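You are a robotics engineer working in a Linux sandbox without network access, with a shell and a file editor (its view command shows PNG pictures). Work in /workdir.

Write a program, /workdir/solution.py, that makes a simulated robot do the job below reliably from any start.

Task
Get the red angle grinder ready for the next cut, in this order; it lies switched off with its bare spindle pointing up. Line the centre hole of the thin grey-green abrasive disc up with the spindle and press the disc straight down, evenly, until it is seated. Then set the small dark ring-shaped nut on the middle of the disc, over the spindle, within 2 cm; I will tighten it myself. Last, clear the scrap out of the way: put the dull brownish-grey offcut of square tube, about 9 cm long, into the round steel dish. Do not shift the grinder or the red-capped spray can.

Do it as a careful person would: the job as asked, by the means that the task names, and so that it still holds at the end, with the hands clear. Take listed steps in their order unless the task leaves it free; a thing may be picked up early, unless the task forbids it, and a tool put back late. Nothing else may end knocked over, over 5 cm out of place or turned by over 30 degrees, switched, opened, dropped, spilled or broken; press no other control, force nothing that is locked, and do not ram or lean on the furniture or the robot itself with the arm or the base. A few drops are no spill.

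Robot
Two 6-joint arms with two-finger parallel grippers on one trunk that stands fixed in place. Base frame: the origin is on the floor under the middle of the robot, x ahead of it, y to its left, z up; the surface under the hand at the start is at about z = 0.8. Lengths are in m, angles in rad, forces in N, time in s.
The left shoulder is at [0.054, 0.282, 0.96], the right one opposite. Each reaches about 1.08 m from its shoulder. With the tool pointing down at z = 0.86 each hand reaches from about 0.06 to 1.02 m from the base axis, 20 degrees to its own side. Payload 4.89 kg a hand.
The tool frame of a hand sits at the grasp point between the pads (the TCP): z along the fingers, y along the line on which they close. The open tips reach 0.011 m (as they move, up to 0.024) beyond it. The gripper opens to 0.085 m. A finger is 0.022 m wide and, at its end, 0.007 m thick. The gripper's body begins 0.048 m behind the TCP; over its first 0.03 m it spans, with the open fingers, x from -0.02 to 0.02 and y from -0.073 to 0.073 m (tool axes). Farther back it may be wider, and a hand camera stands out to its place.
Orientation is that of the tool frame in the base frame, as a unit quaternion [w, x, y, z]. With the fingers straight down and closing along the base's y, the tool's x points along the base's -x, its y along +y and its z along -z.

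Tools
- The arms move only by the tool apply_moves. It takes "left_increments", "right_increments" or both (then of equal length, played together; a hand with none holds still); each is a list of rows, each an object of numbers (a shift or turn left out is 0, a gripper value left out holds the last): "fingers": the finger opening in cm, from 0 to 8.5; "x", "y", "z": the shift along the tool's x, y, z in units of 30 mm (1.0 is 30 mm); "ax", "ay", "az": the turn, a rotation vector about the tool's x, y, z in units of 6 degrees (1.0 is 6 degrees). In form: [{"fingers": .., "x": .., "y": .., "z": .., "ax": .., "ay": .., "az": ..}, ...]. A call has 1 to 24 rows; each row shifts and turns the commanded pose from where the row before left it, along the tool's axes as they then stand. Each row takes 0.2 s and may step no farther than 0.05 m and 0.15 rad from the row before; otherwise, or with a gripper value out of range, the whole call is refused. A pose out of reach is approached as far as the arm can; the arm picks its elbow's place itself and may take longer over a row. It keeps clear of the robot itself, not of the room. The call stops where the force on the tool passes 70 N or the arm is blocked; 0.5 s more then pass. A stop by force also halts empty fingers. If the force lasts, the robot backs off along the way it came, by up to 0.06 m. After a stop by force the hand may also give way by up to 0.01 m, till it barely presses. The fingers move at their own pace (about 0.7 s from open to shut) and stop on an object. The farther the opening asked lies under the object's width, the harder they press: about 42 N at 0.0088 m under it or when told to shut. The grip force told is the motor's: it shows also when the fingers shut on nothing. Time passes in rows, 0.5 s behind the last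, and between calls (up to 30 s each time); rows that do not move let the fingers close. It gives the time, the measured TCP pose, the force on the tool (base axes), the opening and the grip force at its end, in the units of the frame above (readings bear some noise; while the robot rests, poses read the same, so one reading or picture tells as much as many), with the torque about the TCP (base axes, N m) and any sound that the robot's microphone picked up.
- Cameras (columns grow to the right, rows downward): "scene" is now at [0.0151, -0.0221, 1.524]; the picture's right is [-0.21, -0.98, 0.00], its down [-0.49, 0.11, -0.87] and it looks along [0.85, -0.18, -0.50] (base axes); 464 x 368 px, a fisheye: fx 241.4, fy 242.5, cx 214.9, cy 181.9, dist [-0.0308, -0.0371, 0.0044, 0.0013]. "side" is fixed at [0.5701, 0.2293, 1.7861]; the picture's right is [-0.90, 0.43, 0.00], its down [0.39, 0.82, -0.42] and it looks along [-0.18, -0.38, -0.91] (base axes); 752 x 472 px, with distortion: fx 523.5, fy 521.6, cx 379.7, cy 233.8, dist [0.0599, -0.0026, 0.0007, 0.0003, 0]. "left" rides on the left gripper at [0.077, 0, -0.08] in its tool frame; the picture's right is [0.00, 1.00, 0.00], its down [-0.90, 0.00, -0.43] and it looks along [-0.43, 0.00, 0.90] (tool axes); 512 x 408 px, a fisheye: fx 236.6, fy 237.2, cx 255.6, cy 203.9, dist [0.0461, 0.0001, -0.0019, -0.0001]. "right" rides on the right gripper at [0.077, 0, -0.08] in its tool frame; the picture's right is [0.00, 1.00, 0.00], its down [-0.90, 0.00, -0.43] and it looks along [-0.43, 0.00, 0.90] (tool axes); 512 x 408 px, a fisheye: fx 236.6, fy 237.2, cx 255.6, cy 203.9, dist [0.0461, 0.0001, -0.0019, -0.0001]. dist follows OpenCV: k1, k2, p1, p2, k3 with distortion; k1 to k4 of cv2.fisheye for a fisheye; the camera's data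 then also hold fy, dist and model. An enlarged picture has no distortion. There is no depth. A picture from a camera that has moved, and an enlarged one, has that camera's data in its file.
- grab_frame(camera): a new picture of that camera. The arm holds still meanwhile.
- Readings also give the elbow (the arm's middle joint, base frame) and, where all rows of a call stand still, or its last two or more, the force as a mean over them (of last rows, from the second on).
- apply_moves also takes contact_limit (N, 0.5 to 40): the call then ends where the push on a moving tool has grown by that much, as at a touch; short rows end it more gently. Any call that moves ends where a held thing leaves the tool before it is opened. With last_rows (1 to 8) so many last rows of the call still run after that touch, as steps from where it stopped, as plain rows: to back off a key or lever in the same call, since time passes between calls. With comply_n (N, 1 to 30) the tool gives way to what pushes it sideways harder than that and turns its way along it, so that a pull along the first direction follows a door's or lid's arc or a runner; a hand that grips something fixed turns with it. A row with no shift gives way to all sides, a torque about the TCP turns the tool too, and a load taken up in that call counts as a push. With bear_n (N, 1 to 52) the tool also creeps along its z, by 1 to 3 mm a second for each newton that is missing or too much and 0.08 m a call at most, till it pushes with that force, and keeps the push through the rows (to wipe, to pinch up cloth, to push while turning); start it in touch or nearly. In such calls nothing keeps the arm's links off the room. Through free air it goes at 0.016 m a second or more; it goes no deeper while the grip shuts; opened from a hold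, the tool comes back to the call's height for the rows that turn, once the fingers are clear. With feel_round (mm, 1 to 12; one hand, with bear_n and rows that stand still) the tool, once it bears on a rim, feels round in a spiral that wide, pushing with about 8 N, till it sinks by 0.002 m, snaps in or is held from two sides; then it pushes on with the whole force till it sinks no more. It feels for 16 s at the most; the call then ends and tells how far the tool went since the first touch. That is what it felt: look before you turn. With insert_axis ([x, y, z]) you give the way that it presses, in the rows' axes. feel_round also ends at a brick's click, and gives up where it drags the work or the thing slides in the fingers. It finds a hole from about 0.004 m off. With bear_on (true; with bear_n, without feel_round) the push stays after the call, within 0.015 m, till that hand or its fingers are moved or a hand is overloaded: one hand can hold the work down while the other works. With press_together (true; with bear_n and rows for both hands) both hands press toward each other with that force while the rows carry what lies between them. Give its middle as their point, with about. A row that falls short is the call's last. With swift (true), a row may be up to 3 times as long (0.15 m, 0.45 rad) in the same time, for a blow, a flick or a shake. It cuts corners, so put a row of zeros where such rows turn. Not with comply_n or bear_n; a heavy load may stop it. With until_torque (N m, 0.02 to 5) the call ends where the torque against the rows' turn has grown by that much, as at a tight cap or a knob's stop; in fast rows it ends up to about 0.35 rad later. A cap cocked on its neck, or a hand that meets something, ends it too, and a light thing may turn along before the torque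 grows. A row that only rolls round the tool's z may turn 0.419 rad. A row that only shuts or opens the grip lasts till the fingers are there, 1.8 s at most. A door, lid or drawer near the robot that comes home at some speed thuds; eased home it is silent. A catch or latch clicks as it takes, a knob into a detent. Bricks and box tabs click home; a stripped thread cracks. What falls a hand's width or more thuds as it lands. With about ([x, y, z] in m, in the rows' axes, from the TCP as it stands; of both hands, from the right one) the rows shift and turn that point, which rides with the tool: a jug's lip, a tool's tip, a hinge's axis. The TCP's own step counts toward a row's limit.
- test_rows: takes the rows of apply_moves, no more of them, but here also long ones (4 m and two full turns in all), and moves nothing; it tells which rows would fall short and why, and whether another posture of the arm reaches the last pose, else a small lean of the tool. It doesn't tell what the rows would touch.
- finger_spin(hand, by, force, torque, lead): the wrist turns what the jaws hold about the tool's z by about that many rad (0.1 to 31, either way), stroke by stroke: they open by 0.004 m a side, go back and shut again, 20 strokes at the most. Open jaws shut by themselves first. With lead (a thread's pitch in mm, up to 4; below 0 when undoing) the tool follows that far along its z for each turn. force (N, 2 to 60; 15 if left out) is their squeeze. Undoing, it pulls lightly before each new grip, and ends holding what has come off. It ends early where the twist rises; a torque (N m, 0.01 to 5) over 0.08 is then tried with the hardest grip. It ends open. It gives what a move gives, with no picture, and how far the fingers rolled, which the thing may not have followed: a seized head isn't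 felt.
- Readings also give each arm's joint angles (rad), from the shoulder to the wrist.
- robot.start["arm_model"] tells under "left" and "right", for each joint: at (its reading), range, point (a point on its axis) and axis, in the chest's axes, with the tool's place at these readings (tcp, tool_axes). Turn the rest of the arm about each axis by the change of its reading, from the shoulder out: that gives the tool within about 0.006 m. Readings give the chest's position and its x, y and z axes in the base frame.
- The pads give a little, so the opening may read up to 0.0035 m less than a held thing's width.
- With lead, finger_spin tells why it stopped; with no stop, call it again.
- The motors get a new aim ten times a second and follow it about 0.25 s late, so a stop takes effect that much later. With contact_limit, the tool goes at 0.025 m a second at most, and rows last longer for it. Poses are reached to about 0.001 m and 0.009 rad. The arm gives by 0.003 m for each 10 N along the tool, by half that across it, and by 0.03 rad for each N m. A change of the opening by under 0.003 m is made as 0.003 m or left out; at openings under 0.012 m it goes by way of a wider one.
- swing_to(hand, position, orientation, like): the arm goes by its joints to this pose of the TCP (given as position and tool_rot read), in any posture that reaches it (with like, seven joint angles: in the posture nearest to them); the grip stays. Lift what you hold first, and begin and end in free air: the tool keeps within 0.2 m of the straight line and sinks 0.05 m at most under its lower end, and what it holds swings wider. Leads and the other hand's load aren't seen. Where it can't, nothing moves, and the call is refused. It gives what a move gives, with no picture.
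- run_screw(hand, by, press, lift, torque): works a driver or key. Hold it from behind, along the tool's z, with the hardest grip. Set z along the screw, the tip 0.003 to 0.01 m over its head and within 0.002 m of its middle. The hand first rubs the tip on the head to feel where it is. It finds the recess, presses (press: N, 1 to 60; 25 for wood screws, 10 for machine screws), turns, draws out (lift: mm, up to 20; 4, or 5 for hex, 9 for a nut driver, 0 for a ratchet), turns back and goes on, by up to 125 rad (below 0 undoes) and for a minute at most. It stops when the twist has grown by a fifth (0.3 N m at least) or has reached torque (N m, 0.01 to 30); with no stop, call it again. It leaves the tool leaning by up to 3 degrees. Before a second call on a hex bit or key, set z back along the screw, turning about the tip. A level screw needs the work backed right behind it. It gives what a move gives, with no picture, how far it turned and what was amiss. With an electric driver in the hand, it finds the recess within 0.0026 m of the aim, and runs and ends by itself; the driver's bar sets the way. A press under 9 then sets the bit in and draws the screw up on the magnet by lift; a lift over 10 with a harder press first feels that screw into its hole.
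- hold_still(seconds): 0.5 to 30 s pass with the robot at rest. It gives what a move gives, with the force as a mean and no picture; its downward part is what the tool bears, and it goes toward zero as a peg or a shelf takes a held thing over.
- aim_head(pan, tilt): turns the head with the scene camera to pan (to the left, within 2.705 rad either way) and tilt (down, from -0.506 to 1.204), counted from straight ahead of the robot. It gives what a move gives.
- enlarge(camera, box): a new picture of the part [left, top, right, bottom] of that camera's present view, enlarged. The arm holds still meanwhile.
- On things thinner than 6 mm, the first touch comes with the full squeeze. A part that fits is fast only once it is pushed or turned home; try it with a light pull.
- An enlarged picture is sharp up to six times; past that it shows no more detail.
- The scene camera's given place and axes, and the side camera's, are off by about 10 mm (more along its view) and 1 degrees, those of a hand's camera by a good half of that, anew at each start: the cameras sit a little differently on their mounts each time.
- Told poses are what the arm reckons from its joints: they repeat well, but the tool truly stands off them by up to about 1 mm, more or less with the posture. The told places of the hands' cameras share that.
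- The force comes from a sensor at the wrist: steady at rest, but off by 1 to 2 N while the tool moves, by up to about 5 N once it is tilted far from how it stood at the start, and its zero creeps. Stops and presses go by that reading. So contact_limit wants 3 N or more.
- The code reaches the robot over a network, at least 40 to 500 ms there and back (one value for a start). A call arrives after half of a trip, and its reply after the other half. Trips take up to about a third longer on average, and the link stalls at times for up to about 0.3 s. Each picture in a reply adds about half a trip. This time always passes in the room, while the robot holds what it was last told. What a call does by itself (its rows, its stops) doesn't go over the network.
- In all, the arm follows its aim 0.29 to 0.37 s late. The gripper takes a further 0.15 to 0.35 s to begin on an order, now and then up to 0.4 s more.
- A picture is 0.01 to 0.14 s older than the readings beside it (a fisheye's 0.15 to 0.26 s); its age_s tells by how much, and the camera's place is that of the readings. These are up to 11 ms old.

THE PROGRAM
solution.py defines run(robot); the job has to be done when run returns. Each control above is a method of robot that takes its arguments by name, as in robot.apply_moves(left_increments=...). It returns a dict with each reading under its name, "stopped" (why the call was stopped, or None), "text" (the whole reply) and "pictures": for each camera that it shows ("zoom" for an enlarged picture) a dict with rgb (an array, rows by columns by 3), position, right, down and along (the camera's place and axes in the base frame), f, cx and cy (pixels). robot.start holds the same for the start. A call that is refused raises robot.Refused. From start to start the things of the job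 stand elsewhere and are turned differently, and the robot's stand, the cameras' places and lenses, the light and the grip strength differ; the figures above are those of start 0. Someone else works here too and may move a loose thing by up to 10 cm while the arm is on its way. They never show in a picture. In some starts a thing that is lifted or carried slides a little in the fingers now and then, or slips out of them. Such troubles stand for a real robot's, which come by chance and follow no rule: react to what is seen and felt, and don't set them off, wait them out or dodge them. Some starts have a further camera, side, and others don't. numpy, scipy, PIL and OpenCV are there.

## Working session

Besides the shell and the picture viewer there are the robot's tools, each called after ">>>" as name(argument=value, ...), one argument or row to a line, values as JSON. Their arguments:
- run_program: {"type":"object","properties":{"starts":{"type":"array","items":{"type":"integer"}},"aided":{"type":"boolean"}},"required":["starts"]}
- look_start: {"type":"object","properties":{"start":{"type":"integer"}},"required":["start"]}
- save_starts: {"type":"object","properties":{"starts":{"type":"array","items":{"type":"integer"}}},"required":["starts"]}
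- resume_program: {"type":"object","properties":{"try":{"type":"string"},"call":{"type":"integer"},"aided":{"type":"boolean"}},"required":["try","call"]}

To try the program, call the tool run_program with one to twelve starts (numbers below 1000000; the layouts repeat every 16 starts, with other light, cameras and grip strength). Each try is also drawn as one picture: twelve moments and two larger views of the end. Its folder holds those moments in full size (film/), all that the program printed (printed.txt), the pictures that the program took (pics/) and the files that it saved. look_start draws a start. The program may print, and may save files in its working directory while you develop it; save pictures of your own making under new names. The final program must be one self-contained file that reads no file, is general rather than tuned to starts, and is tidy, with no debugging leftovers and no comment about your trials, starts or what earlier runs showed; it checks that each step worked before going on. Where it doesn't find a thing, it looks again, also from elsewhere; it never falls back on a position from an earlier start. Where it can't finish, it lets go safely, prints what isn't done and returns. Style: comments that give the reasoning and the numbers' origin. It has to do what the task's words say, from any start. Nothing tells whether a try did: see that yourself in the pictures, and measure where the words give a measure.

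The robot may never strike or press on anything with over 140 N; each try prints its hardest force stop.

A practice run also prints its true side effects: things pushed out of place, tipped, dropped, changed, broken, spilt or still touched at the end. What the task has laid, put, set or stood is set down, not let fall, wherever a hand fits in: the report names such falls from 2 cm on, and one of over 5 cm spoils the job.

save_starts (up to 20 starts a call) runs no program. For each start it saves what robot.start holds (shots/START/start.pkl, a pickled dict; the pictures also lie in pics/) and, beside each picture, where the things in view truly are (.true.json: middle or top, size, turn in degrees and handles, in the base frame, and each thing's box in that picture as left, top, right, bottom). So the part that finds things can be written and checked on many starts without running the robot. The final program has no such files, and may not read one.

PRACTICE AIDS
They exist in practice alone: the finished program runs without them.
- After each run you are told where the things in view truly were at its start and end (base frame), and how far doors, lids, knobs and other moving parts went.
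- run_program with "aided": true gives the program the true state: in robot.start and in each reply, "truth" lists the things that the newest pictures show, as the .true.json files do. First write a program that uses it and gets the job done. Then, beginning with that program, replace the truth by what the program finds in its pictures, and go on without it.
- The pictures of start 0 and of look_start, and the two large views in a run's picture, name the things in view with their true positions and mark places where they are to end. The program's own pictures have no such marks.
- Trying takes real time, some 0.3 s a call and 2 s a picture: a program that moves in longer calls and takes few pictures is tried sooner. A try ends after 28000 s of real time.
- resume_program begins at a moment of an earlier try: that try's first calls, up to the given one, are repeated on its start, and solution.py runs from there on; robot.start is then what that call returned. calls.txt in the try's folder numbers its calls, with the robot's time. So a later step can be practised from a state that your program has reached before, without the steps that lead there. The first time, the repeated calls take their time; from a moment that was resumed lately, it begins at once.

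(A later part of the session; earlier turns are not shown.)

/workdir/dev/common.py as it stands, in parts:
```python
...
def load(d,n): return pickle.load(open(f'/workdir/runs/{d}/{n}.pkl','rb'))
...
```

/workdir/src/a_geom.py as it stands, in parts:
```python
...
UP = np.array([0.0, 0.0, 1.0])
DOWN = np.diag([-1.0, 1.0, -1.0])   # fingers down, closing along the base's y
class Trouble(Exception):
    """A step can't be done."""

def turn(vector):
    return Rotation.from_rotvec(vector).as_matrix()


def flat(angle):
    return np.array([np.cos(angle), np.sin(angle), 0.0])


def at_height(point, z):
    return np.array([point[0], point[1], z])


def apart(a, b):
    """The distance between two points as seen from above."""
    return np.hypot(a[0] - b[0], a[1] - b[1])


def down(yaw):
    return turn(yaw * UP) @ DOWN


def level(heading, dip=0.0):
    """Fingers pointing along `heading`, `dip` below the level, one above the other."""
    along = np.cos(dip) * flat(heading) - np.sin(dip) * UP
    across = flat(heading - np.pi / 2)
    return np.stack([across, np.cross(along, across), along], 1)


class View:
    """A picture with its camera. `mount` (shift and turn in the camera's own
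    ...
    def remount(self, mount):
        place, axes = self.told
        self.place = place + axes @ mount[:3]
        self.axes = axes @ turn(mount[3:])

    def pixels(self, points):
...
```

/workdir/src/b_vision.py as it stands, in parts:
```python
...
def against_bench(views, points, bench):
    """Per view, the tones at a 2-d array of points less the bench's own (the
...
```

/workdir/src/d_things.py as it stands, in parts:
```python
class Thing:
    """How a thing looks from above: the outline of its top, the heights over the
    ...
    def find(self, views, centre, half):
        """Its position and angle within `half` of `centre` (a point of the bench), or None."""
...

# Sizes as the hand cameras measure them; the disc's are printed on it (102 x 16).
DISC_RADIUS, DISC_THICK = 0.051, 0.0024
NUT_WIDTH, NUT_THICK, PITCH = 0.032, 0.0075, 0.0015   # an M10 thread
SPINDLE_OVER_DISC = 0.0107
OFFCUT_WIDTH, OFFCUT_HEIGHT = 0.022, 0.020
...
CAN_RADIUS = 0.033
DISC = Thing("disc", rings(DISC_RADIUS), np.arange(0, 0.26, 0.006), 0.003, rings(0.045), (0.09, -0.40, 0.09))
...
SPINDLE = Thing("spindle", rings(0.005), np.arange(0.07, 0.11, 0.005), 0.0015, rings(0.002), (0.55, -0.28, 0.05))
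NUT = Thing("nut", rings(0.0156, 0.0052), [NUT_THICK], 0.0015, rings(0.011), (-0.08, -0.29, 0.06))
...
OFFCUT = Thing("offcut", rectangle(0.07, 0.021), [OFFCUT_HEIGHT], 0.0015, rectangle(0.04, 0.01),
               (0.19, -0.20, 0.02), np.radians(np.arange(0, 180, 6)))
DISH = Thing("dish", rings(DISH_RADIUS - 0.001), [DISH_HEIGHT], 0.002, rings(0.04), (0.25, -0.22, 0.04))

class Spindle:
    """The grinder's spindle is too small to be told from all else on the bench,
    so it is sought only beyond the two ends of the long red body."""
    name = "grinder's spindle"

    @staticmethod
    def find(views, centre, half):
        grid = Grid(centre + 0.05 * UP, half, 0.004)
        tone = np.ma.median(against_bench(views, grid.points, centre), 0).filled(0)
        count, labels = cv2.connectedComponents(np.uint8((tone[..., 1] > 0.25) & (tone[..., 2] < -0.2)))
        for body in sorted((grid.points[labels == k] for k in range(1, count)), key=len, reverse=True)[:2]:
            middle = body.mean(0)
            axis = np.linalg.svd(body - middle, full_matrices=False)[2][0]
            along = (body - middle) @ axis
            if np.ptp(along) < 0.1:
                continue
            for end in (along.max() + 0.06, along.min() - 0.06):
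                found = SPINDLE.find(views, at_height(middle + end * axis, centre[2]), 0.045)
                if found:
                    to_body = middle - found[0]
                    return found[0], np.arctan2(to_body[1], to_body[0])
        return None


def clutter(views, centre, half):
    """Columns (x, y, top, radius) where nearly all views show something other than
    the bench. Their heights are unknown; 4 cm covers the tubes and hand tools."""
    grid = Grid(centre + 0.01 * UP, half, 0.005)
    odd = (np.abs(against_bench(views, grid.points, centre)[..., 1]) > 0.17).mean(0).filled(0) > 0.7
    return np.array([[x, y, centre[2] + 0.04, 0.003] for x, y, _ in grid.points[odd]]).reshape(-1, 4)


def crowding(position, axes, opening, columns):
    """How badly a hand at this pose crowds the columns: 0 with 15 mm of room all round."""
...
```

```bash
cd /workdir; cat > src/e_robot.py <<'E'


STILL = [{}, {}]   # the arm follows up to 0.37 s late, and a picture is up to 0.26 s old
TIPS = 0.024       # how far nearly shut fingertips reach beyond the TCP
EYE = 0.077        # how far the hand's camera stands off the tool's axis


class Link:
    """The robot's controls, with the newest readings and all sounds heard so far."""

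    def __init__(self, robot):
        self.robot, self.state, self.sounds = robot, robot.start, []

    def do(self, control, **arguments):
        self.state = getattr(self.robot, control)(**arguments)
        self.sounds += [line for line in self.state["text"].splitlines() if line.startswith("heard")]
        return self.state["stopped"]

    def play(self, rows, **options):
        """Plays each hand's rows, however many. Gives why they were stopped, or None."""
        count = max(map(len, rows.values()))
        for first in range(0, count, 24):
            parts = {hand.name + "_increments": (own + [{}] * count)[first:min(first + 24, count)]
                     for hand, own in rows.items()}
            stopped = self.do("apply_moves", **parts, **options)
            if stopped:
                return stopped
        return None


class Hand:
    def __init__(self, link, name):
        self.link, self.name, self.side = link, name, 1 if name == "left" else -1
        self.mount = np.zeros(6)
        self.load = None   # the name and width of what it holds
        self.lens = View(link.robot.start["pictures"][name])
        self.lens_on_tool = self.axes.T @ (self.lens.place - self.position), self.axes.T @ self.lens.axes

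    def reading(self, name):
        return np.array(self.link.state[f"{self.name}_{name}"], float)

    @property
    def position(self):
        return self.reading("position")

    @property
    def axes(self):
        return Rotation.from_quat(np.roll(self.reading("tool_rot"), -1)).as_matrix()

    @property
    def yaw(self):
        return np.arctan2(-self.axes[1, 0], -self.axes[0, 0])

    def rows(self, poses, step=0.04):
        """Rows from the present pose through `poses`, within the limits of a row."""
        rows, here, axes = [], self.position, self.axes
        for target, wanted in poses:
            shift, spin = target - here, Rotation.from_matrix(axes.T @ wanted).as_rotvec()
            count = int(np.ceil(max(np.linalg.norm(shift) / step, np.linalg.norm(spin) / 0.14, 1)))
            for _ in range(count):
                values = np.r_[axes.T @ shift / 0.03, spin / np.radians(6)] / count
                rows.append(dict(zip(("x", "y", "z", "ax", "ay", "az"), values.tolist())))
                axes = axes @ turn(spin / count)
            here = target
        return rows

    def play(self, rows, **options):
        stopped = self.link.play({self: rows}, **options)
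        if self.load and abs(self.reading("opening") - self.load[1]) > min(0.004, 0.6 * self.load[1]):
            name, self.load = self.load[0], None
            raise Setback(f"the {name} has slipped out of the fingers")
        return stopped

    def follow(self, poses, step=0.04):
        stopped = self.play(self.rows(poses, step))
        if stopped or np.linalg.norm(self.position - poses[-1][0]) > 0.015:
            raise Setback(f"the {self.name} hand did not get where it should ({stopped})")

    def move(self, position, axes=None, step=0.04):
        self.follow([(np.array(position), self.axes if axes is None else axes)], step)

    def settle(self, position, axes, within):
        """The arm ignores shifts under about 1 mm, so it is put right by a hop out and back."""
        for _ in range(5):
            if apart(self.position, position) < within and abs(self.position[2] - position[2]) < 0.0015:
                return
            self.follow([(position + [0, 0.002, 0.003], axes), (position, axes)])

    def lower(self, z, limit=3):
        """Straight down to `z` in 1 mm rows; True if a touch ended it."""
        return bool(self.play(self.rows([(at_height(self.position, z), self.axes)], 0.00105), contact_limit=limit))

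    def fingers(self, opening):
        self.load = None
        self.play([{"fingers": 100 * opening}])

    def grip(self, name, width):
        """5 mm under the width gives about 25 N."""
        self.fingers(max(width - 0.005, 0))
        if abs(self.reading("opening") - width) > min(0.003, 0.6 * width):
            raise Setback(f"the fingers did not get hold of the {name}")
        self.load = name, width

    def swing(self, position, axes, like):
        orientation = np.roll(Rotation.from_matrix(axes).as_quat(), 1)
        if self.link.do("swing_to", hand=self.name, position=list(map(float, position)),
                        orientation=orientation.tolist(), like=list(map(float, like))):
            raise Trouble(f"the {self.name} arm was stopped in its swing")

    def look(self, point=None, radius=None):
        """A whole picture, or an enlarged one of what lies within `radius` of `point`."""
        if point is None:
            return View(self.link.robot.grab_frame(camera=self.name)["pictures"][self.name], self.mount)
        self.lens.told = self.position + self.axes @ self.lens_on_tool[0], self.axes @ self.lens_on_tool[1]
        self.lens.remount(self.mount)
        # 43 pixels either way is the sixfold enlargement, the most that is sharp.
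        half = np.clip(self.lens.focal[0] * radius / np.linalg.norm(point - self.lens.place), 43, 150)
        middle = np.clip(self.lens.pixels(point), half, np.array(self.lens.rgb.shape[1::-1]) - half - 1)
        box = [int(value) for value in np.r_[middle - half, middle + half]]
        return View(self.link.robot.enlarge(camera=self.name, box=box)["pictures"]["zoom"], self.mount)
E
python3 - <<'E'
s=open('/workdir/src/a_geom.py').read()
s=s.replace('''def turn(vector):''','''class Setback(Trouble):
    """A step went wrong in a way that a fresh attempt may mend."""


def turn(vector):''',1)
open('/workdir/src/a_geom.py','w').write(s)
s=open('/workdir/src/d_things.py').read()
s=s.replace('''class Spindle:''','''class Grinder:''')
s=s.replace('''# Sizes as the hand''','''def pinpoint(views, name, outline, position, angle=0.0, within=0.008, loose=0.0):
    """Where close views show an outline that is expected `within` some mm of `position`."""
    score, position, angle = search(views, outline, position, within, 0.0006, [position[2]], [angle])[0]
    if score < 0.3:
        raise Setback(f"the {name} is not where it was")
    return fit(views, outline, position, angle, 0.002, loose)[:2]


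# Sizes as the hand''')
open('/workdir/src/d_things.py','w').write(s)
E
cat > src/f_task.py <<'E'


RIGHT_SHOULDER = np.array([0.054, -0.282, 0.96])
# With the wrist flipped upward like this, a level right hand can work 8 cm over the bench.
WRIST_UP = [0.2, 0.3, 0.0, 2.0, 0.7, -1.0, 1.57]
DIP = np.radians(3)   # lifts the level hand's wrist by 15 mm, over the dish's rim
PINCH = DISC_RADIUS + TIPS - 0.0125   # 12.5 mm of disc between the pads, 5 mm short of the can
STROKE = [{"az": 3.5, "z": PITCH * 21 / 360 / 0.03}] * 14   # 21 degrees a row, following the thread
WOUND_UP = 2.69   # the wrist's angle from which a stroke fits into its range of 3.05 either way


class Job:
    def __init__(self, robot):
        self.link = Link(robot)
        self.left, self.right = self.hands = Hand(self.link, "left"), Hand(self.link, "right")
        self.bench = 0.8
        self.columns = np.zeros((0, 4))   # the can and the grinder, which must not be touched
        self.seen = {}                    # where each thing was seen last

    # Looking

    def survey(self):
        views = {hand: [] for hand in self.hands}
        # Two overviews, then looks turned about each axis, which the calibration needs.
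        for x, height, lean in ((0.68, 0.45, [0, 0, 0]), (0.44, 0.42, [0, 0, 0]), (0.52, 0.32, [0, 0, 1.3]),
                                (0.52, 0.32, [0, 0.35, 0]), (0.52, 0.32, [0, 0, -1.3]),
                                (0.52, 0.32, [0.35, 0, 0]), (0.52, 0.32, [-0.35, 0, 0])):
            self.link.play({hand: hand.rows([([x, 0.19 * hand.side, self.bench + height], turn(lean) @ DOWN)]) + STILL
                            for hand in self.hands})
            for hand in self.hands:
                views[hand].append(hand.look())
        heights = []
        for hand in self.hands:
            hand.mount, height = calibrate(views[hand], np.array([0.5, 0.19 * hand.side, self.bench]))
            heights.append(height)
        self.bench = np.mean(heights)
        middle = np.array([0.55, 0.0, self.bench])
        self.overview = views[self.left][:4] + views[self.right][:4]
        for thing in (DISC, Grinder, NUT, OFFCUT, DISH):
            found = thing.find(self.overview[:2] + self.overview[4:6] if thing is DISC else self.overview, middle, 0.4)
            if found:
                self.seen[thing] = found

        disc, _ = self.seen.get(DISC) or self.seek(self.right, DISC)
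        spindle, to_body = self.seen.get(Grinder) or self.seek(self.left, Grinder)
        self.high = max(disc[2], spindle[2]) + 0.085   # a level hand passes over the can from here on
        self.columns = np.array([[*disc, CAN_RADIUS], [*spindle, DISC_RADIUS]]
                                + [[*(spindle + far * flat(to_body) - 0.018 * UP), 0.035]
                                   for far in np.arange(0, 0.26, 0.025)])
        self.spindle = spindle

    def seek(self, hand, thing):
        """Looks for a thing where it was seen last, then from all over the hand's side of the bench."""
        spots = [[x, y * hand.side] for y in (0.0, 0.28) for x in (0.42, 0.66)]
        for spot in ([self.seen[thing][0]] if thing in self.seen else []) + spots:
            centre, self.views = at_height(spot, self.bench), []
            hand.move(at_height(hand.position, max(hand.position[2], self.bench + 0.3)))
            for ahead, aside in ((0.03, 0.06), (0.12, 0.0), (0.03, -0.06)):
                eye = centre + [ahead, aside, 0.42 if thing is DISC else 0.3]
                hand.play(hand.rows([(eye, DOWN)]) + STILL)
                self.views.append(hand.look())
            found = thing.find(self.views, centre, 0.22)
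            if found:
                self.seen[thing] = found
                return found
        raise Trouble(f"the {thing.name} is nowhere to be seen")

    def close_views(self, point, radius):
        """The left camera's looks from both sides of a point, which give its height, and from straight above."""
        views = []
        for aside in (0.07, -0.07, 0.0):
            self.left.move(point + [EYE, aside, 0.09], DOWN)
            views.append(self.left.look(point, radius))
        return views

    # Moving

    def rise(self, hand):
        if hand.position[2] < self.high:
            hand.move(at_height(hand.position, self.high))

    def travel(self, hand, target, yaw, step=0.04):
        """Takes a downward hand to `target` at that height, or over the can where this is in the way."""
        shares = np.linspace(0, 1, 9)[:, None]
        for z in (max(target[2], hand.position[2]), max(target[2], hand.position[2], self.high)):
            way = [(place, down(angle)) for place, angle in
                   zip(at_height(hand.position, z) * (1 - shares) + at_height(target, z) * shares,
                       np.linspace(hand.yaw, yaw, 9))]
            if not any(crowding(*pose, hand.reading("opening"), self.columns) for pose in way):
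                break
        hand.follow(way[::4] + [(target, down(yaw))], step)

    def park(self, hand):
        self.rise(hand)
        pointing_down = hand.axes[2, 2] < -0.7
        hand.move([0.52, 0.3 * hand.side, self.high + 0.03], DOWN if pointing_down else level(np.radians(35)))

    def heading_to(self, point, reach):
        """The heading at which the level right hand has most room at `point`. From 40 degrees
        beyond the bearing from the shoulder on, the wrist nears its singular posture."""
        bearing = np.arctan2(*(point - RIGHT_SHOULDER)[1::-1])
        columns = clutter(self.overview, at_height(point, self.bench), 0.36)
        columns = columns[np.linalg.norm(columns[:, :2] - point[:2], axis=1) > 0.07]

        def cost(beyond):
            axes = level(bearing + beyond, DIP)
            return crowding(point - reach * axes[:, 2], axes, 0.016, columns) + 3 * abs(beyond - np.radians(25))
        return bearing + min(np.radians(np.arange(10, 41, 5)), key=cost)

    def pick(self, hand, thing, width, yaws_for):
        """Takes a thing off the bench. It is looked at again and again on the way down, since
        someone may move it. Gives its top's place in the tool's axes."""
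        position, angle = self.seek(hand, thing)
        offset = self.offcut_offset(position, angle) if thing is OFFCUT else np.zeros(3)
        columns = clutter(self.views, at_height(position, self.bench), 0.12)
        own = (columns[:, :2] - (position + offset)[:2]) @ turn(angle * UP)[:2, :2]
        own = (np.abs(own) < [0.055 if thing is OFFCUT else 0.022, width / 2 + 0.006]).all(1)
        columns, opening = np.r_[columns[~own], self.columns], width + 0.014
        low = at_height(position + offset, self.bench + TIPS)
        yaw = min(yaws_for(angle), key=lambda yaw: crowding(low, down(yaw), opening, columns) + 0.1 * abs(yaw))

        hand.fingers(opening)
        self.travel(hand, low + 0.1 * UP, yaw)
        radius = 1.4 * np.abs(thing.outline[0]).max()
        for height in (thing.heights[0] + 0.015, 0.006):
            position, angle = pinpoint([hand.look(position, radius)], thing.name, thing.outline, position, angle)
            hand.move(at_height(position + offset, self.bench + TIPS + height), down(yaw), 0.02)
        # Touching the bench tells its height to the fingers better than the camera does.
        touched = hand.lower(self.bench + TIPS - 0.007)
        if touched and hand.position[2] > self.bench + TIPS + 0.003:
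            raise Setback(f"the fingers met something beside the {thing.name}")
        hand.move(hand.position + 0.0035 * UP, down(yaw))
        position, angle = pinpoint([hand.look(position, radius)], thing.name, thing.outline, position, angle)
        hand.grip(thing.name, width)
        return hand.axes.T @ (position - hand.position)

    def offcut_offset(self, position, angle):
        """The offcut's middle lies 1 cm from that of its top, toward the mitred end."""
        def warmth(way):
            beyond = at_height(position, self.bench) + np.linspace(0.044, 0.054, 8)[None, :, None] * way
            return np.ma.median(against_bench(self.views, beyond, at_height(position, self.bench))[..., 1])
        return 0.0105 * min(flat(angle), -flat(angle), key=warmth)

    # The disc

    @property
    def seated(self):
        """The disc snaps onto the flange, and pops when it comes off again."""
        sounds = re.findall("snap|pop", " ".join(self.link.sounds))
        return sounds[-1:] == ["snap"]

    def gauge_spindle(self):
        self.travel(self.left, self.spindle + [EYE, 0.07, 0.09], 0)
        self.spindle, _ = pinpoint(self.close_views(self.spindle, 0.02), "spindle", SPINDLE.outline,
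                                   self.spindle, loose=0.004)

    def take_disc(self):
        left, right = self.hands
        disc = self.seen[DISC][0]
        self.rise(left)
        left.move(disc + [0.06, 0.17, 0.17], DOWN)
        axes = level(self.heading_to(disc, PINCH))
        if right.axes[2, 2] < -0.7:
            right.move([0.55, -0.28, self.bench + 0.42], DOWN)
            right.swing(right.position, level(np.radians(35)), WRIST_UP)
        right.fingers(0.02)
        waiting = disc - (PINCH + 0.04) * axes[:, 2]
        right.follow([(at_height(waiting, self.high), axes), (waiting, axes)])
        disc, _ = pinpoint([left.look(disc, 0.07)], "disc", DISC.outline, disc, loose=0.001)
        right.move(disc - PINCH * axes[:, 2], axes, 0.01)
        right.grip("disc", DISC_THICK)
        right.move(at_height(right.position, self.high), axes, 0.015)

    def put_disc_on_spindle(self):
        left, right = self.hands
        seat = self.spindle - (SPINDLE_OVER_DISC + DISC_THICK / 2) * UP
        self.brake_axes = axes = level(self.heading_to(seat, PINCH), DIP)
        left.move(at_height(self.spindle + [EYE, 0.18, 0], left.position[2]), DOWN)
        hover = self.spindle + 0.015 * UP - PINCH * axes[:, 2]
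        right.follow([(at_height(hover, self.high), axes), (hover, axes)], 0.02)
        left.follow([(self.spindle + [EYE, 0.18, 0.1], DOWN), (self.spindle + [EYE, 0, 0.1], DOWN)])
        # From straight above, the hole is over the spindle when they look concentric.
        for _ in range(5):
            hole = right.position + PINCH * axes[:, 2]
            hole, _ = pinpoint([left.look(hole, 0.065)], "disc", DISC.outline, hole, within=0.02, loose=0.002)
            if apart(hole, self.spindle) < 0.0006:
                break
            right.settle(right.position + at_height(self.spindle - hole, 0), axes, 0.0004)
        right.lower(right.position[2] + seat[2] - hole[2] - 0.001)
        right.fingers(0.016)
        right.move(right.position - 0.025 * axes[:, 2], axes, 0.005)
        left.look(seat, 0.065)
        left.move(left.position + [0, 0.15, 0.03])
        self.park(right)

    def press_disc(self):
        left = self.left
        left.fingers(0.02)
        self.gauge_spindle()
        above = self.spindle + (TIPS - SPINDLE_OVER_DISC + 0.008) * UP
        left.follow([(above + 0.03 * UP, DOWN)])
        left.move(above, DOWN, 0.01)
        left.settle(above, DOWN, 0.001)
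        left.lower(above[2] - 0.014, 4)
        for force in (8, 12, 16):
            if not self.seated:
                left.play([{}] * 4, bear_n=force)
        left.move(above + 0.03 * UP, DOWN, 0.01)
        views = self.close_views(self.spindle, 0.06)
        self.spindle, _ = pinpoint(views, "spindle", SPINDLE.outline, self.spindle, loose=0.002)
        disc, _ = pinpoint(views, "disc", DISC.outline, self.spindle - SPINDLE_OVER_DISC * UP, loose=0.004)

    def fit_disc(self):
        self.gauge_spindle()
        self.take_disc()
        self.put_disc_on_spindle()
        self.press_disc()

    # The nut

    def brake(self):
        """The spindle would turn along with the nut, so a fingertip rests on the disc's rim."""
        right, axes = self.right, self.brake_axes
        right.fingers(0)
        rest = self.spindle - SPINDLE_OVER_DISC * UP + 0.008 * UP - 0.066 * axes[:, 2]
        right.follow([(at_height(rest, self.high), axes), (rest + 0.015 * UP, axes)])
        right.move(rest + 0.007 * UP, axes)
        right.lower(rest[2] - 0.008)

    def fit_nut(self):
        left = self.left
        in_hand = self.pick(left, NUT, NUT_WIDTH - 0.0005, lambda angle: np.radians(np.arange(-90, 136, 15)))
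        yaw = np.radians(140)
        axes = down(yaw)
        hover = self.spindle + (TIPS + 0.02) * UP
        self.travel(left, hover + 0.13 * flat(yaw), yaw, 0.03)
        self.brake()
        views = []
        for away in (EYE, 0.015):
            left.move(hover + away * flat(yaw), axes, 0.02)
            views.append(left.look(self.spindle, 0.03))
        self.spindle, _ = pinpoint(views, "spindle", SPINDLE.outline, self.spindle, loose=0.001)
        left.move(at_height(self.spindle - axes @ in_hand, self.spindle[2] + TIPS + 0.006), axes, 0.01)
        nut = left.position + left.axes @ in_hand
        nut, _ = pinpoint([left.look(nut, 0.022)], "nut", NUT.outline, nut, loose=0.001)
        left.settle(left.position + self.spindle + (NUT_THICK + 0.003) * UP - nut, axes, 0.0003)
        left.lower(left.position[2] - 0.008)
        left.look(nut, 0.022)
        nut = self.spindle + (NUT_THICK - 0.0016) * UP
        for _ in range(10):
            stopped = left.play(STROKE, until_torque=0.06)
            left.fingers(0.04)
            views = [left.look(nut, 0.022)]
            count = max(int(round((WOUND_UP - left.reading("joint angles")[6]) / np.radians(21))), 1)
            left.play([{"az": -3.5}] * count)
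            views.append(left.look(nut, 0.022))
            nut, _ = pinpoint(views, "nut", NUT.outline, nut - 0.001 * UP, loose=0.002)
            if stopped and nut[2] < self.spindle[2] - 0.002:
                break
            left.settle(nut + (TIPS - 0.005) * UP, left.axes, 0.0005)
            left.grip("nut", NUT_WIDTH - 0.0005)
        left.move(left.position + 0.05 * UP)
        self.travel(left, left.position + [0, 0.15, 0.05], 0)
        self.park(self.right)
        self.park(left)

    # The offcut

    def clear_offcut(self):
        right = self.right
        if right.axes[2, 2] > -0.7:
            right.move([0.55, -0.28, self.bench + 0.42])
            right.swing(right.position, DOWN, self.link.robot.start["right_joint angles"])
        dish, _ = self.seek(right, DISH)
        in_hand = self.pick(right, OFFCUT, OFFCUT_WIDTH - 0.0005,
                            lambda angle: [yaw for yaw in angle + np.pi * np.arange(-2, 3) if abs(yaw) < 2.3])
        yaw = right.yaw
        self.travel(right, dish + (TIPS + 0.03) * UP, yaw, 0.03)
        dish, _ = pinpoint([right.look(dish, 0.1)], "dish", DISH.outline, dish)
        right.move(at_height(dish, self.bench + TIPS + 0.018), down(yaw), 0.01)
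        right.lower(self.bench + TIPS - 0.004)
        right.fingers(OFFCUT_WIDTH + 0.012)
        right.move(right.position + 0.1 * UP, step=0.02)
        right.look(dish, 0.1)
        self.park(right)


def run(robot):
    job = Job(robot)
    job.survey()
    job.fit_disc()
    job.fit_nut()
    job.clear_offcut()
E
sed -i '1i import re\n' src/a_geom.py
cat > dev/debug.py <<'E'


# ---- development logging ----
import sys as _sys, pickle as _pickle, traceback as _tb, time as _time
np.set_printoptions(precision=4, suppress=True, linewidth=250)
_LOG = open('log.txt', 'w'); _N = [0]; _TRUTH = {}; _CALL = [0]
def _who():
    f = _sys._getframe(2); names = []
    while f:
        if f.f_code.co_name == 'run': break
        if isinstance(f.f_locals.get('self'), Job): names.append('%s:%d' % (f.f_code.co_name, f.f_lineno))
        f = f.f_back
    return names[0] if names else ''
def _note(*a): print(*a, file=_LOG, flush=True)
_do = Link.do
def _do2(self, control, **k):
    r = _do(self, control, **k); s = self.state; _CALL[0] += 1
    hands = [h for h in ('left', 'right') if h + '_increments' in k or k.get('hand') == h]
    opts = {a: b for a, b in k.items() if not a.endswith('increments') and a not in ('position', 'orientation', 'like', 'hand')}
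    heard = [l for l in s['text'].splitlines() if l.startswith('heard')]
    for h in hands[:1] if len(hands) == 1 else []:
        _note('#%d %.1f %s %s n%d' % (_CALL[0], s['t'], _who(), h[0].upper(), len(k.get(h + '_increments', []))), s[h + '_position'], 'F', s[h + '_contact_force'], 'op', s[h + '_opening'], 'J56', s[h + '_joint angles'][5:], opts or '', (r or '')[:90], heard or '')
    return r
Link.do = _do2
class _Spy:
    def __init__(self, robot): self._r = robot
    def __getattr__(self, n):
        f = getattr(self._r, n)
        if n not in ('grab_frame', 'enlarge'): return f
        def g(**k):
            r = f(**k); _CALL[0] += 1
            for t in r.get('truth', []): _TRUTH[t['name']] = t
            return r
        return g
_look = Hand.look
def _look2(self, point=None, radius=None):
    v = _look(self, point, radius); v.n = _N[0]; _N[0] += 1
    _pickle.dump({'picture': v.picture, 'mount': self.mount, 'truth': dict(_TRUTH), 'who': _who(), 'tool': (self.position, self.axes), 'point': point}, open('v%03d.pkl' % v.n, 'wb'))
    _note('   look v%d' % v.n, _who(), self.name)
    return v
Hand.look = _look2
_NAMES = {'disc': 'spare abrasive disc', 'nut': 'knurled flange nut', 'spindle': 'grinder spindle', 'offcut': 'dull tube offcut', 'dish': 'steel parts dish'}
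def _true(name):
    t = _TRUTH.get(_NAMES.get(name))
    return '' if not t else 'TRUE %s %s' % (t['centre'], t.get('tilt', t.get('axis')))
_LAST = {}
_search = search
def search(*a, **k):
    r = _search(*a, **k); _LAST['scores'] = np.round([x[0] for x in r[:3]], 2); return r
_fit = fit
def fit(*a, **k):
    r = _fit(*a, **k); _LAST['share'] = round(r[2], 2); return r
_pinpoint = pinpoint
def pinpoint(views, name, outline, position, *a, **k):
    r = None
    try:
        r = _pinpoint(views, name, outline, position, *a, **k); return r
    finally:
        _note('  PIN', _who(), name, [v.n for v in views], 'guess', position, '->', r and r[0], r and round(np.degrees(r[1])), _LAST.get('scores', [0])[:1], _LAST.get('share'), _true(name))
_find = Thing.find
def _find2(self, views, centre, half):
    r = _find(self, views, centre, half)
    _note('  FIND', self.name, [v.n for v in views], '->', r and r[0], r and round(np.degrees(r[1])), _LAST.get('scores'), _LAST.get('share'), _true(self.name)); return r
Thing.find = _find2
_calibrate = calibrate
def calibrate(*a):
    r = _calibrate(*a); _note('  CAL', r); return r
_run = run
def run(robot):
    try:
        _run(_Spy(robot))
    except Exception:
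        _note(_tb.format_exc()); print(_tb.format_exc()[-600:])
E
cat > build.sh <<'E'
#!/bin/sh
cd /workdir; cat src/*.py > solution.py; [ "$1" = final ] || cat dev/debug.py >> solution.py; python3 -m pyflakes solution.py 2>/dev/null | head; python3 -c "import ast;ast.parse(open('/workdir/solution.py').read())"; wc -l solution.py
E
chmod +x build.sh; ./build.sh
```

```text
876 solution.py
```

>>> run_program(
  starts=[1],
  aided=true,
)

```text
start 1: the program ran to its end; ended at 152 s after 100 calls; force stops 0; side effects: disc nut was dropped, not set down; knurled flange nut was let fall 6 cm into its place; picture: runs/014_start1/film.png
truly, at the start (base frame, m): grinder spindle middle [0.492, 0.125, 0.875], turned to -0.0 degrees (shut 0.0, open 360.0); knurled flange nut middle [0.55, -0.01, 0.804], turned 90.0 degrees; spare abrasive disc middle [0.67, -0.15, 1.0], turned 90.0 degrees; dull tube offcut middle [0.4, -0.064, 0.81], turned 90.0 degrees; steel parts dish middle [0.38, -0.25, 0.821], turned 90.0 degrees; lid middle [0.67, -0.15, 0.973], turned 90.0 degrees; spindle lock button middle [0.524, 0.123, 0.842], slid to -0.0 (shut 0.0, open 0.004); angle grinder middle [0.371, 0.131, 0.834], turned -3.0 degrees; grinder switch middle [0.394, 0.163, 0.83], slid to 0.0 (shut 0.0, open 0.013); spray can middle [0.67, -0.15, 0.889], turned 90.0 degrees; tape measure middle [0.521, -0.268, 0.818], turned 113.0 degrees; earth clamp middle [0.727, -0.435, 0.909], turned 96.0 degrees
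truly, at the end (base frame, m): grinder spindle middle [0.492, 0.125, 0.875], turned to 0.1 degrees (shut 0.0, open 360.0); knurled flange nut middle [0.55, -0.018, 0.804], turned 89.0 degrees; spare abrasive disc middle [0.493, 0.128, 0.878], turned 131.0 degrees; dull tube offcut middle [0.4, -0.064, 0.81], turned 90.0 degrees; steel parts dish middle [0.38, -0.25, 0.821], turned 90.0 degrees; spindle lock button middle [0.524, 0.123, 0.842], slid to -0.0 (shut 0.0, open 0.004); lid middle [0.67, -0.15, 0.973], turned 90.0 degrees; spray can middle [0.67, -0.15, 0.889], turned 90.0 degrees; wrist strap middle [0.494, -0.156, 0.803]; angle grinder middle [0.371, 0.131, 0.834], turned -3.0 degrees; grinder switch middle [0.394, 0.163, 0.83], slid to -0.0 (shut 0.0, open 0.013); tape measure middle [0.521, -0.268, 0.818], turned 113.0 degrees; marked wedge middle [0.665, 0.269, 0.838], turned 152.0 degrees; welded chair frame middle [0.726, 0.226, 0.813], turned 138.0 degrees; earth clamp middle [0.727, -0.435, 0.909], turned 96.0 degrees; earth clamp lever middle [0.733, -0.483, 0.926], turned to -0.3 degrees (shut -4.0, open 36.0)
truly, parts that move: grinder spindle turns from 0 (shut) to 360 (open) degrees: -0 at the start, -0 to 0.1 on the way, 0.1 at the end; spindle lock button slides from 0 (shut) to 4 (open) mm: -0 at the start, -0 to -0 on the way, -0 at the end; grinder switch slides from 0 (shut) to 13 (open) mm: 0 at the start, 0 to 0 on the way, -0 at the end; earth clamp lever turns from -4 (shut) to 36 (open) degrees: -0.3 at the start, -0.3 to -0.3 on the way, -0.3 at the end; tape lock slides from 0 (shut) to 12 (open) mm: 0 at the start, 0 to 0 on the way, 0 at the end; tape hook slides from 0 (shut) to 1000 (open) mm: -0 at the start, -0 to -0 on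 the way, -0 at the end; mains switch turns from 0 (shut) to 90 (open) degrees: 90 at the start, 90 to 90 on the way, 90 at the end; long tube tail turns from -30 (shut) to 90 (open) degrees: -0 at the start, -0 to -0 on the way, -0 at the end
job.fit_nut()
    ~~~~~~~~~~~^^
  File "solution.py", line 746, in fit_nut
    self.travel(left, hover + 0.13 * flat(yaw), yaw, 0.03)
    ~~~~~~~~~~~^^^^^^^^^^^^^^^^^^^^^^^^^^^^^^^^^^^^^^^^^^^
  File "solution.py", line 601, in travel
    hand.follow(way[::4] + [(target, down(yaw))], step)
    ~~~~~~~~~~~^^^^^^^^^^^^^^^^^^^^^^^^^^^^^^^^^^^^^^^^
  File "solution.py", line 465, in follow
    stopped = self.play(self.rows(poses, step))
  File "solution.py", line 461, in play
    raise Setback(f"the {name} has slipped out of the fingers")
<run_path>.Setback: the nut has slipped out of the fingers
```

```bash
cd /workdir; cut -c1-220 runs/014_start1/log.txt | grep -v "look v" | head -120
```

```text
  CAL (array([-0.0022,  0.0039,  0.0036,  0.0004,  0.0093,  0.0052]), np.float64(0.8008511984638337))
  CAL (array([-0.0003,  0.0024,  0.0049, -0.0071,  0.0005, -0.0062]), np.float64(0.7990639190117415))
  FIND disc [0, 2, 1, 3] -> [ 0.669  -0.149   0.9997] -2 [0.68 0.41 0.35] 0.48 TRUE [0.67, -0.15, 1.0] 0
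  FIND spindle [0, 2, 4, 6, 1, 3, 5, 7] -> [0.492  0.1255 0.8892] -8 [0.67 0.2  0.16] 0.49 TRUE [0.492, 0.125, 0.875] [0.0, 0.02, 1.0]
  FIND nut [0, 2, 4, 6, 1, 3, 5, 7] -> [ 0.5494 -0.0101  0.8075] 4 [0.82 0.28 0.27] 0.43 TRUE [0.55, -0.01, 0.804] 0
  FIND offcut [0, 2, 4, 6, 1, 3, 5, 7] -> [ 0.3998 -0.0753  0.82  ] 90 [0.83 0.63 0.63] 0.37 TRUE [0.4, -0.064, 0.81] 0
  FIND dish [0, 2, 4, 6, 1, 3, 5, 7] -> [ 0.3804 -0.2494  0.842 ] -6 [0.67 0.27 0.27] 0.23 TRUE [0.38, -0.25, 0.821] 0
#22 42.3 travel:601 L n9 [0.5691, 0.1952, 0.9782] F [-0.5, 0.3, -0.4] op 0.0853 J56 [1.571, 0.173]   
#23 43.2 close_views:582 L n1 [0.5691, 0.1953, 0.9794] F [0.0, 0.2, -0.5] op 0.0853 J56 [1.571, 0.173]   
#25 45.0 close_views:582 L n4 [0.568, 0.0557, 0.9784] F [0.5, 0.2, -0.1] op 0.0853 J56 [1.573, 0.407]   
#27 46.4 close_views:582 L n2 [0.5693, 0.1259, 0.9796] F [-0.4, -0.2, -0.7] op 0.0853 J56 [1.567, 0.291]   
  PIN gauge_spindle:664 spindle [14, 15, 16] guess [0.492  0.1255 0.8892] -> [0.4922 0.1265 0.8902] -2 [0.66] 0.47 TRUE [0.492, 0.125, 0.875] [0.0, 0.02, 1.0]
#29 48.1 rise:590 L n3 [0.569, 0.1257, 1.0847] F [0.0, 0.6, -0.3] op 0.0853 J56 [1.569, 0.293]   
#30 50.1 take_disc:671 L n6 [0.7288, 0.0204, 1.1702] F [-1.4, 1.0, 0.1] op 0.0853 J56 [1.573, 0.365]   
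#31 51.8 take_disc:674 R n4 [0.5501, -0.2799, 1.2199] F [0.3, 0.8, -0.3] op 0.0853 J56 [1.573, 0.014]   
#32 55.0 take_disc:675 R n0 [0.5505, -0.2802, 1.2197] F [0.5, -2.1, 2.7] op 0.0853 J56 [-0.48, 1.573]   
#33 57.0 take_disc:676 R n1 [0.5504, -0.28, 1.2197] F [-0.4, -2.3, 2.6] op 0.02 J56 [-0.485, 1.571]   
#34 59.2 take_disc:678 R n7 [0.5863, -0.2104, 1.0004] F [-0.2, -2.6, 2.6] op 0.02 J56 [-0.709, 1.578]   
  PIN take_disc:679 disc [17] guess [ 0.669  -0.149   0.9997] -> [ 0.6707 -0.1501  0.9998] -5 [0.76] 0.79 TRUE [0.67, -0.15, 1.0] 0
#36 61.2 take_disc:680 R n5 [0.6215, -0.1883, 0.9997] F [-0.9, -2.4, 2.9] op 0.02 J56 [-0.782, 1.571]   
#37 62.8 take_disc:681 R n1 [0.6214, -0.1883, 0.9997] F [-0.7, -2.4, 2.4] op 0.002 J56 [-0.782, 1.571]   
#38 64.8 take_disc:682 R n6 [0.6217, -0.1878, 1.0851] F [-1.0, -2.6, 2.3] op 0.002 J56 [-0.785, 1.567]   
#39 67.4 put_disc_on_spindle:688 L n9 [0.5688, 0.3068, 1.1689] F [-0.7, -0.4, -0.5] op 0.0853 J56 [1.569, -0.042]   
#40 73.0 put_disc_on_spindle:690 R n24 [0.4789, 0.0654, 0.9083] F [-1.0, -0.8, 2.3] op 0.002 J56 [-0.506, 1.47]   
#41 76.0 put_disc_on_spindle:691 L n10 [0.5691, 0.126, 0.9918] F [-0.2, 0.5, -1.1] op 0.0853 J56 [1.569, 0.293]   
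  PIN put_disc_on_spindle:695 disc [18] guess [0.4917 0.1253 0.9049] -> [0.4907 0.1249 0.9052] 6 [0.62] 0.82 TRUE [0.491, 0.125, 0.905] 4
#43 77.4 put_disc_on_spindle:698 R n2 [0.4804, 0.0659, 0.9084] F [-1.5, -1.8, 2.3] op 0.002 J56 [-0.494, 1.478]   
  PIN put_disc_on_spindle:695 disc [19] guess [0.4934 0.1269 0.9051] -> [0.4915 0.1265 0.9054] -6 [0.64] 0.85 TRUE [0.492, 0.127, 0.905] 3
#45 78.9 put_disc_on_spindle:698 R n2 [0.4806, 0.0672, 0.9091] F [-0.8, -1.1, 2.4] op 0.002 J56 [-0.508, 1.48]   
#46 80.0 put_disc_on_spindle:698 R n2 [0.4812, 0.0652, 0.9076] F [-1.0, -1.3, 2.4] op 0.002 J56 [-0.492, 1.475]   
#47 81.4 put_disc_on_spindle:698 R n2 [0.4808, 0.0664, 0.9088] F [-1.2, -0.5, 2.6] op 0.002 J56 [-0.508, 1.464]   
#48 82.6 put_disc_on_spindle:698 R n2 [0.4814, 0.0659, 0.9078] F [-1.3, -1.8, 2.4] op 0.002 J56 [-0.492, 1.485]   
  PIN put_disc_on_spindle:695 disc [20] guess [0.4944 0.1269 0.9045] -> [0.4928 0.1263 0.9048] 7 [0.65] 0.88 TRUE [0.493, 0.126, 0.905] 3
#50 84.0 put_disc_on_spindle:698 R n2 [0.4804, 0.0655, 0.9082] F [-0.7, -1.6, 1.6] op 0.002 J56 [-0.506, 1.473]   
#51 85.3 put_disc_on_spindle:698 R n2 [0.4809, 0.0664, 0.9075] F [-1.1, -1.0, 2.5] op 0.002 J56 [-0.496, 1.484]   
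  PIN put_disc_on_spindle:695 disc [21] guess [0.4939 0.1274 0.9042] -> [0.4922 0.1269 0.9045] 7 [0.65] 0.82 TRUE [0.492, 0.127, 0.904] 3
#53 91.2 put_disc_on_spindle:699 R n24 [0.4811, 0.0673, 0.8833] F [-1.4, -0.6, 2.0] op 0.002 J56 [-0.497, 1.484] {'contact_limit': 3}  
#54 92.3 put_disc_on_spindle:699 R n2 [0.4815, 0.0676, 0.8816] F [-1.1, -0.5, 4.0] op 0.0023 J56 [-0.497, 1.487] {'contact_limit': 3}  
#55 93.7 put_disc_on_spindle:700 R n1 [0.4815, 0.0676, 0.8816] F [-1.2, -0.9, 3.3] op 0.0159 J56 [-0.497, 1.489]   
#56 95.4 put_disc_on_spindle:701 R n5 [0.4757, 0.0429, 0.8829] F [-0.9, -1.0, 2.1] op 0.0159 J56 [-0.447, 1.447]   
#58 97.4 put_disc_on_spindle:703 L n4 [0.5692, 0.2764, 1.0216] F [-0.4, 1.0, -0.7] op 0.0853 J56 [1.566, 0.016]   
#59 99.4 rise:590 R n6 [0.4759, 0.0433, 1.0852] F [-0.8, -0.9, 2.4] op 0.0159 J56 [-0.452, 1.452]   
#60 101.9 park:606 R n9 [0.5189, -0.3004, 1.1141] F [-0.6, -1.7, 2.5] op 0.0159 J56 [-0.347, 1.566]   
#61 103.7 press_disc:708 L n1 [0.5692, 0.2765, 1.0216] F [0.1, 0.1, -0.5] op 0.02 J56 [1.567, 0.017]   
#62 105.5 travel:601 L n5 [0.5692, 0.1959, 0.9805] F [-1.3, -0.4, -0.3] op 0.02 J56 [1.573, 0.171]   
#63 106.4 close_views:582 L n1 [0.5695, 0.1962, 0.98] F [-1.2, 0.2, -0.4] op 0.02 J56 [1.573, 0.171]   
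#65 108.2 close_views:582 L n4 [0.5684, 0.0566, 0.9804] F [-0.5, 0.0, -1.0] op 0.02 J56 [1.569, 0.405]   
#67 109.5 close_views:582 L n2 [0.5701, 0.1276, 0.9806] F [-0.2, -0.8, 0.1] op 0.02 J56 [1.564, 0.288]   
  PIN gauge_spindle:664 spindle [23, 24, 25] guess [0.4922 0.1265 0.8902] -> [0.4923 0.1266 0.8898] 1 [0.71] 0.58 TRUE [0.492, 0.125, 0.875] [0.0, 0.02, 1.0]
#69 111.2 press_disc:711 L n3 [0.4909, 0.1274, 0.941] F [0.4, 1.2, -0.1] op 0.02 J56 [1.576, 0.332]   
#70 112.6 press_disc:712 L n3 [0.4933, 0.1265, 0.9108] F [-0.3, -0.9, 0.2] op 0.02 J56 [1.576, 0.34]   
#71 113.8 press_disc:713 L n2 [0.4921, 0.1259, 0.9112] F [-0.8, 0.9, 0.0] op 0.02 J56 [1.566, 0.337]   
#72 116.7 press_disc:714 L n14 [0.492, 0.1262, 0.9032] F [0.1, 0.4, 0.7] op 0.02 J56 [1.566, 0.337] {'contact_limit': 4} stopped in row 11 (left hand): the force on the tool changed by as much as was asked; the  
#73 118.2 press_disc:717 L n4 [0.492, 0.1262, 0.903] F [-2.5, 0.1, 7.9] op 0.02 J56 [1.564, 0.335] {'bear_n': 8}  
#74 119.8 press_disc:717 L n4 [0.492, 0.1257, 0.9029] F [-1.7, 0.5, 12.0] op 0.02 J56 [1.564, 0.335] {'bear_n': 12}  
#75 121.5 press_disc:717 L n4 [0.4922, 0.1252, 0.9027] F [-2.9, 0.8, 14.7] op 0.02 J56 [1.564, 0.337] {'bear_n': 16}  
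#76 123.0 press_disc:718 L n4 [0.4919, 0.1275, 0.9354] F [0.1, 0.4, -0.6] op 0.02 J56 [1.566, 0.335]   
#77 124.4 close_views:582 L n3 [0.5696, 0.1963, 0.9797] F [-0.7, -0.1, -0.5] op 0.02 J56 [1.574, 0.173]   
#79 127.1 close_views:582 L n4 [0.5692, 0.0574, 0.9797] F [0.3, 0.3, -0.6] op 0.02 J56 [1.573, 0.403]   
#81 129.3 close_views:582 L n2 [0.5691, 0.1257, 0.9801] F [-0.3, 1.1, -0.7] op 0.02 J56 [1.573, 0.295]   
  PIN press_disc:720 spindle [26, 27, 28] guess [0.4923 0.1266 0.8898] -> [0.4925 0.1267 0.8897] 0 [0.78] 0.84 TRUE [0.492, 0.125, 0.875] [0.0, 0.02, 1.0]
  PIN press_disc:721 disc [26, 27, 28] guess [0.4925 0.1267 0.879 ] -> [0.4928 0.1277 0.8774] -1 [0.68] 0.51 TRUE [0.493, 0.128, 0.878] 6
#83 131.0 seek:567 L n3 [0.5688, 0.1256, 1.0999] F [-0.4, 1.4, -0.4] op 0.02 J56 [1.571, 0.295]   
#84 132.6 seek:570 L n4 [0.5796, 0.05, 1.0995] F [-0.2, 0.3, 0.0] op 0.02 J56 [1.573, 0.408]   
#86 134.7 seek:570 L n5 [0.6686, -0.0109, 1.1001] F [-0.4, 0.3, -0.8] op 0.02 J56 [1.573, 0.436]   
#88 136.6 seek:570 L n5 [0.5794, -0.0692, 1.1006] F [-0.1, 0.0, 0.0] op 0.02 J56 [1.573, 0.567]   
  FIND nut [29, 30, 31] -> [ 0.55   -0.0096  0.8075] 6 [0.81 0.3  0.27] 0.51 TRUE [0.55, -0.01, 0.804] 0
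#90 138.7 pick:632 L n1 [0.5795, -0.0691, 1.1005] F [0.2, 0.4, -0.2] op 0.0461 J56 [1.573, 0.559]   
#91 141.0 travel:601 L n8 [0.55, -0.0108, 0.924] F [0.6, 0.0, 0.0] op 0.0461 J56 [1.564, 0.511]   
  PIN pick:636 nut [32] guess [ 0.55   -0.0096  0.8075] -> [ 0.5512 -0.0092  0.8075] -9 [0.69] 1.0 TRUE [0.55, -0.01, 0.804] 0
#93 142.8 pick:637 L n4 [0.5514, -0.0085, 0.8461] F [0.4, 0.1, -0.1] op 0.0461 J56 [1.573, 0.511]   
  PIN pick:636 nut [33] guess [ 0.5512 -0.0092  0.8075] -> [ 0.5513 -0.0089  0.8075] -26 [0.65] 1.0 TRUE [0.55, -0.01, 0.804] 0
#95 144.1 pick:637 L n1 [0.551, -0.0093, 0.8294] F [-0.2, 0.7, 0.1] op 0.0461 J56 [1.573, 0.513]   
#96 147.0 pick:639 L n12 [0.5513, -0.0094, 0.8211] F [0.2, 0.1, 0.1] op 0.0461 J56 [1.573, 0.513] {'contact_limit': 3} stopped in row 11 (left hand): the force on the tool changed by as much as was asked; the  
#97 148.0 pick:642 L n1 [0.5512, -0.0095, 0.8242] F [-0.1, 0.2, -0.4] op 0.0461 J56 [1.573, 0.513]   
  PIN pick:643 nut [34] guess [ 0.5513 -0.0089  0.8075] -> [ 0.5514 -0.009   0.8075] -9 [0.61] 1.0 TRUE [0.55, -0.01, 0.804] 0
#99 150.3 pick:644 L n1 [0.5511, -0.0095, 0.8241] F [0.1, 0.0, 0.2] op 0.0319 J56 [1.571, 0.513]   
#100 151.9 travel:601 L n23 [0.5425, 0.0026, 0.9342] F [-0.3, -0.5, 0.6] op 0.0273 J56 [1.571, 0.646]  stopped in row 6 (left hand): the held thing left the tool; the commanded pose is now the  
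Traceback (most recent call last):
  File "solution.py", line 874, in run
    _run(_Spy(robot))
    ~~~~^^^^^^^^^^^^^
  File "solution.py", line 802, in run
    job.fit_nut()
    ~~~~~~~~~~~^^
  File "solution.py", line 746, in fit_nut
    self.travel(left, hover + 0.13 * flat(yaw), yaw, 0.03)
    ~~~~~~~~~~~^^^^^^^^^^^^^^^^^^^^^^^^^^^^^^^^^^^^^^^^^^^
  File "solution.py", line 601, in travel
    hand.follow(way[::4] + [(target, down(yaw))], step)
    ~~~~~~~~~~~^^^^^^^^^^^^^^^^^^^^^^^^^^^^^^^^^^^^^^^^
  File "solution.py", line 465, in follow
    stopped = self.play(self.rows(poses, step))
  File "solution.py", line 461, in play
    raise Setback(f"the {name} has slipped out of the fingers")
<run_path>.Setback: the nut has slipped out of the fingers
```

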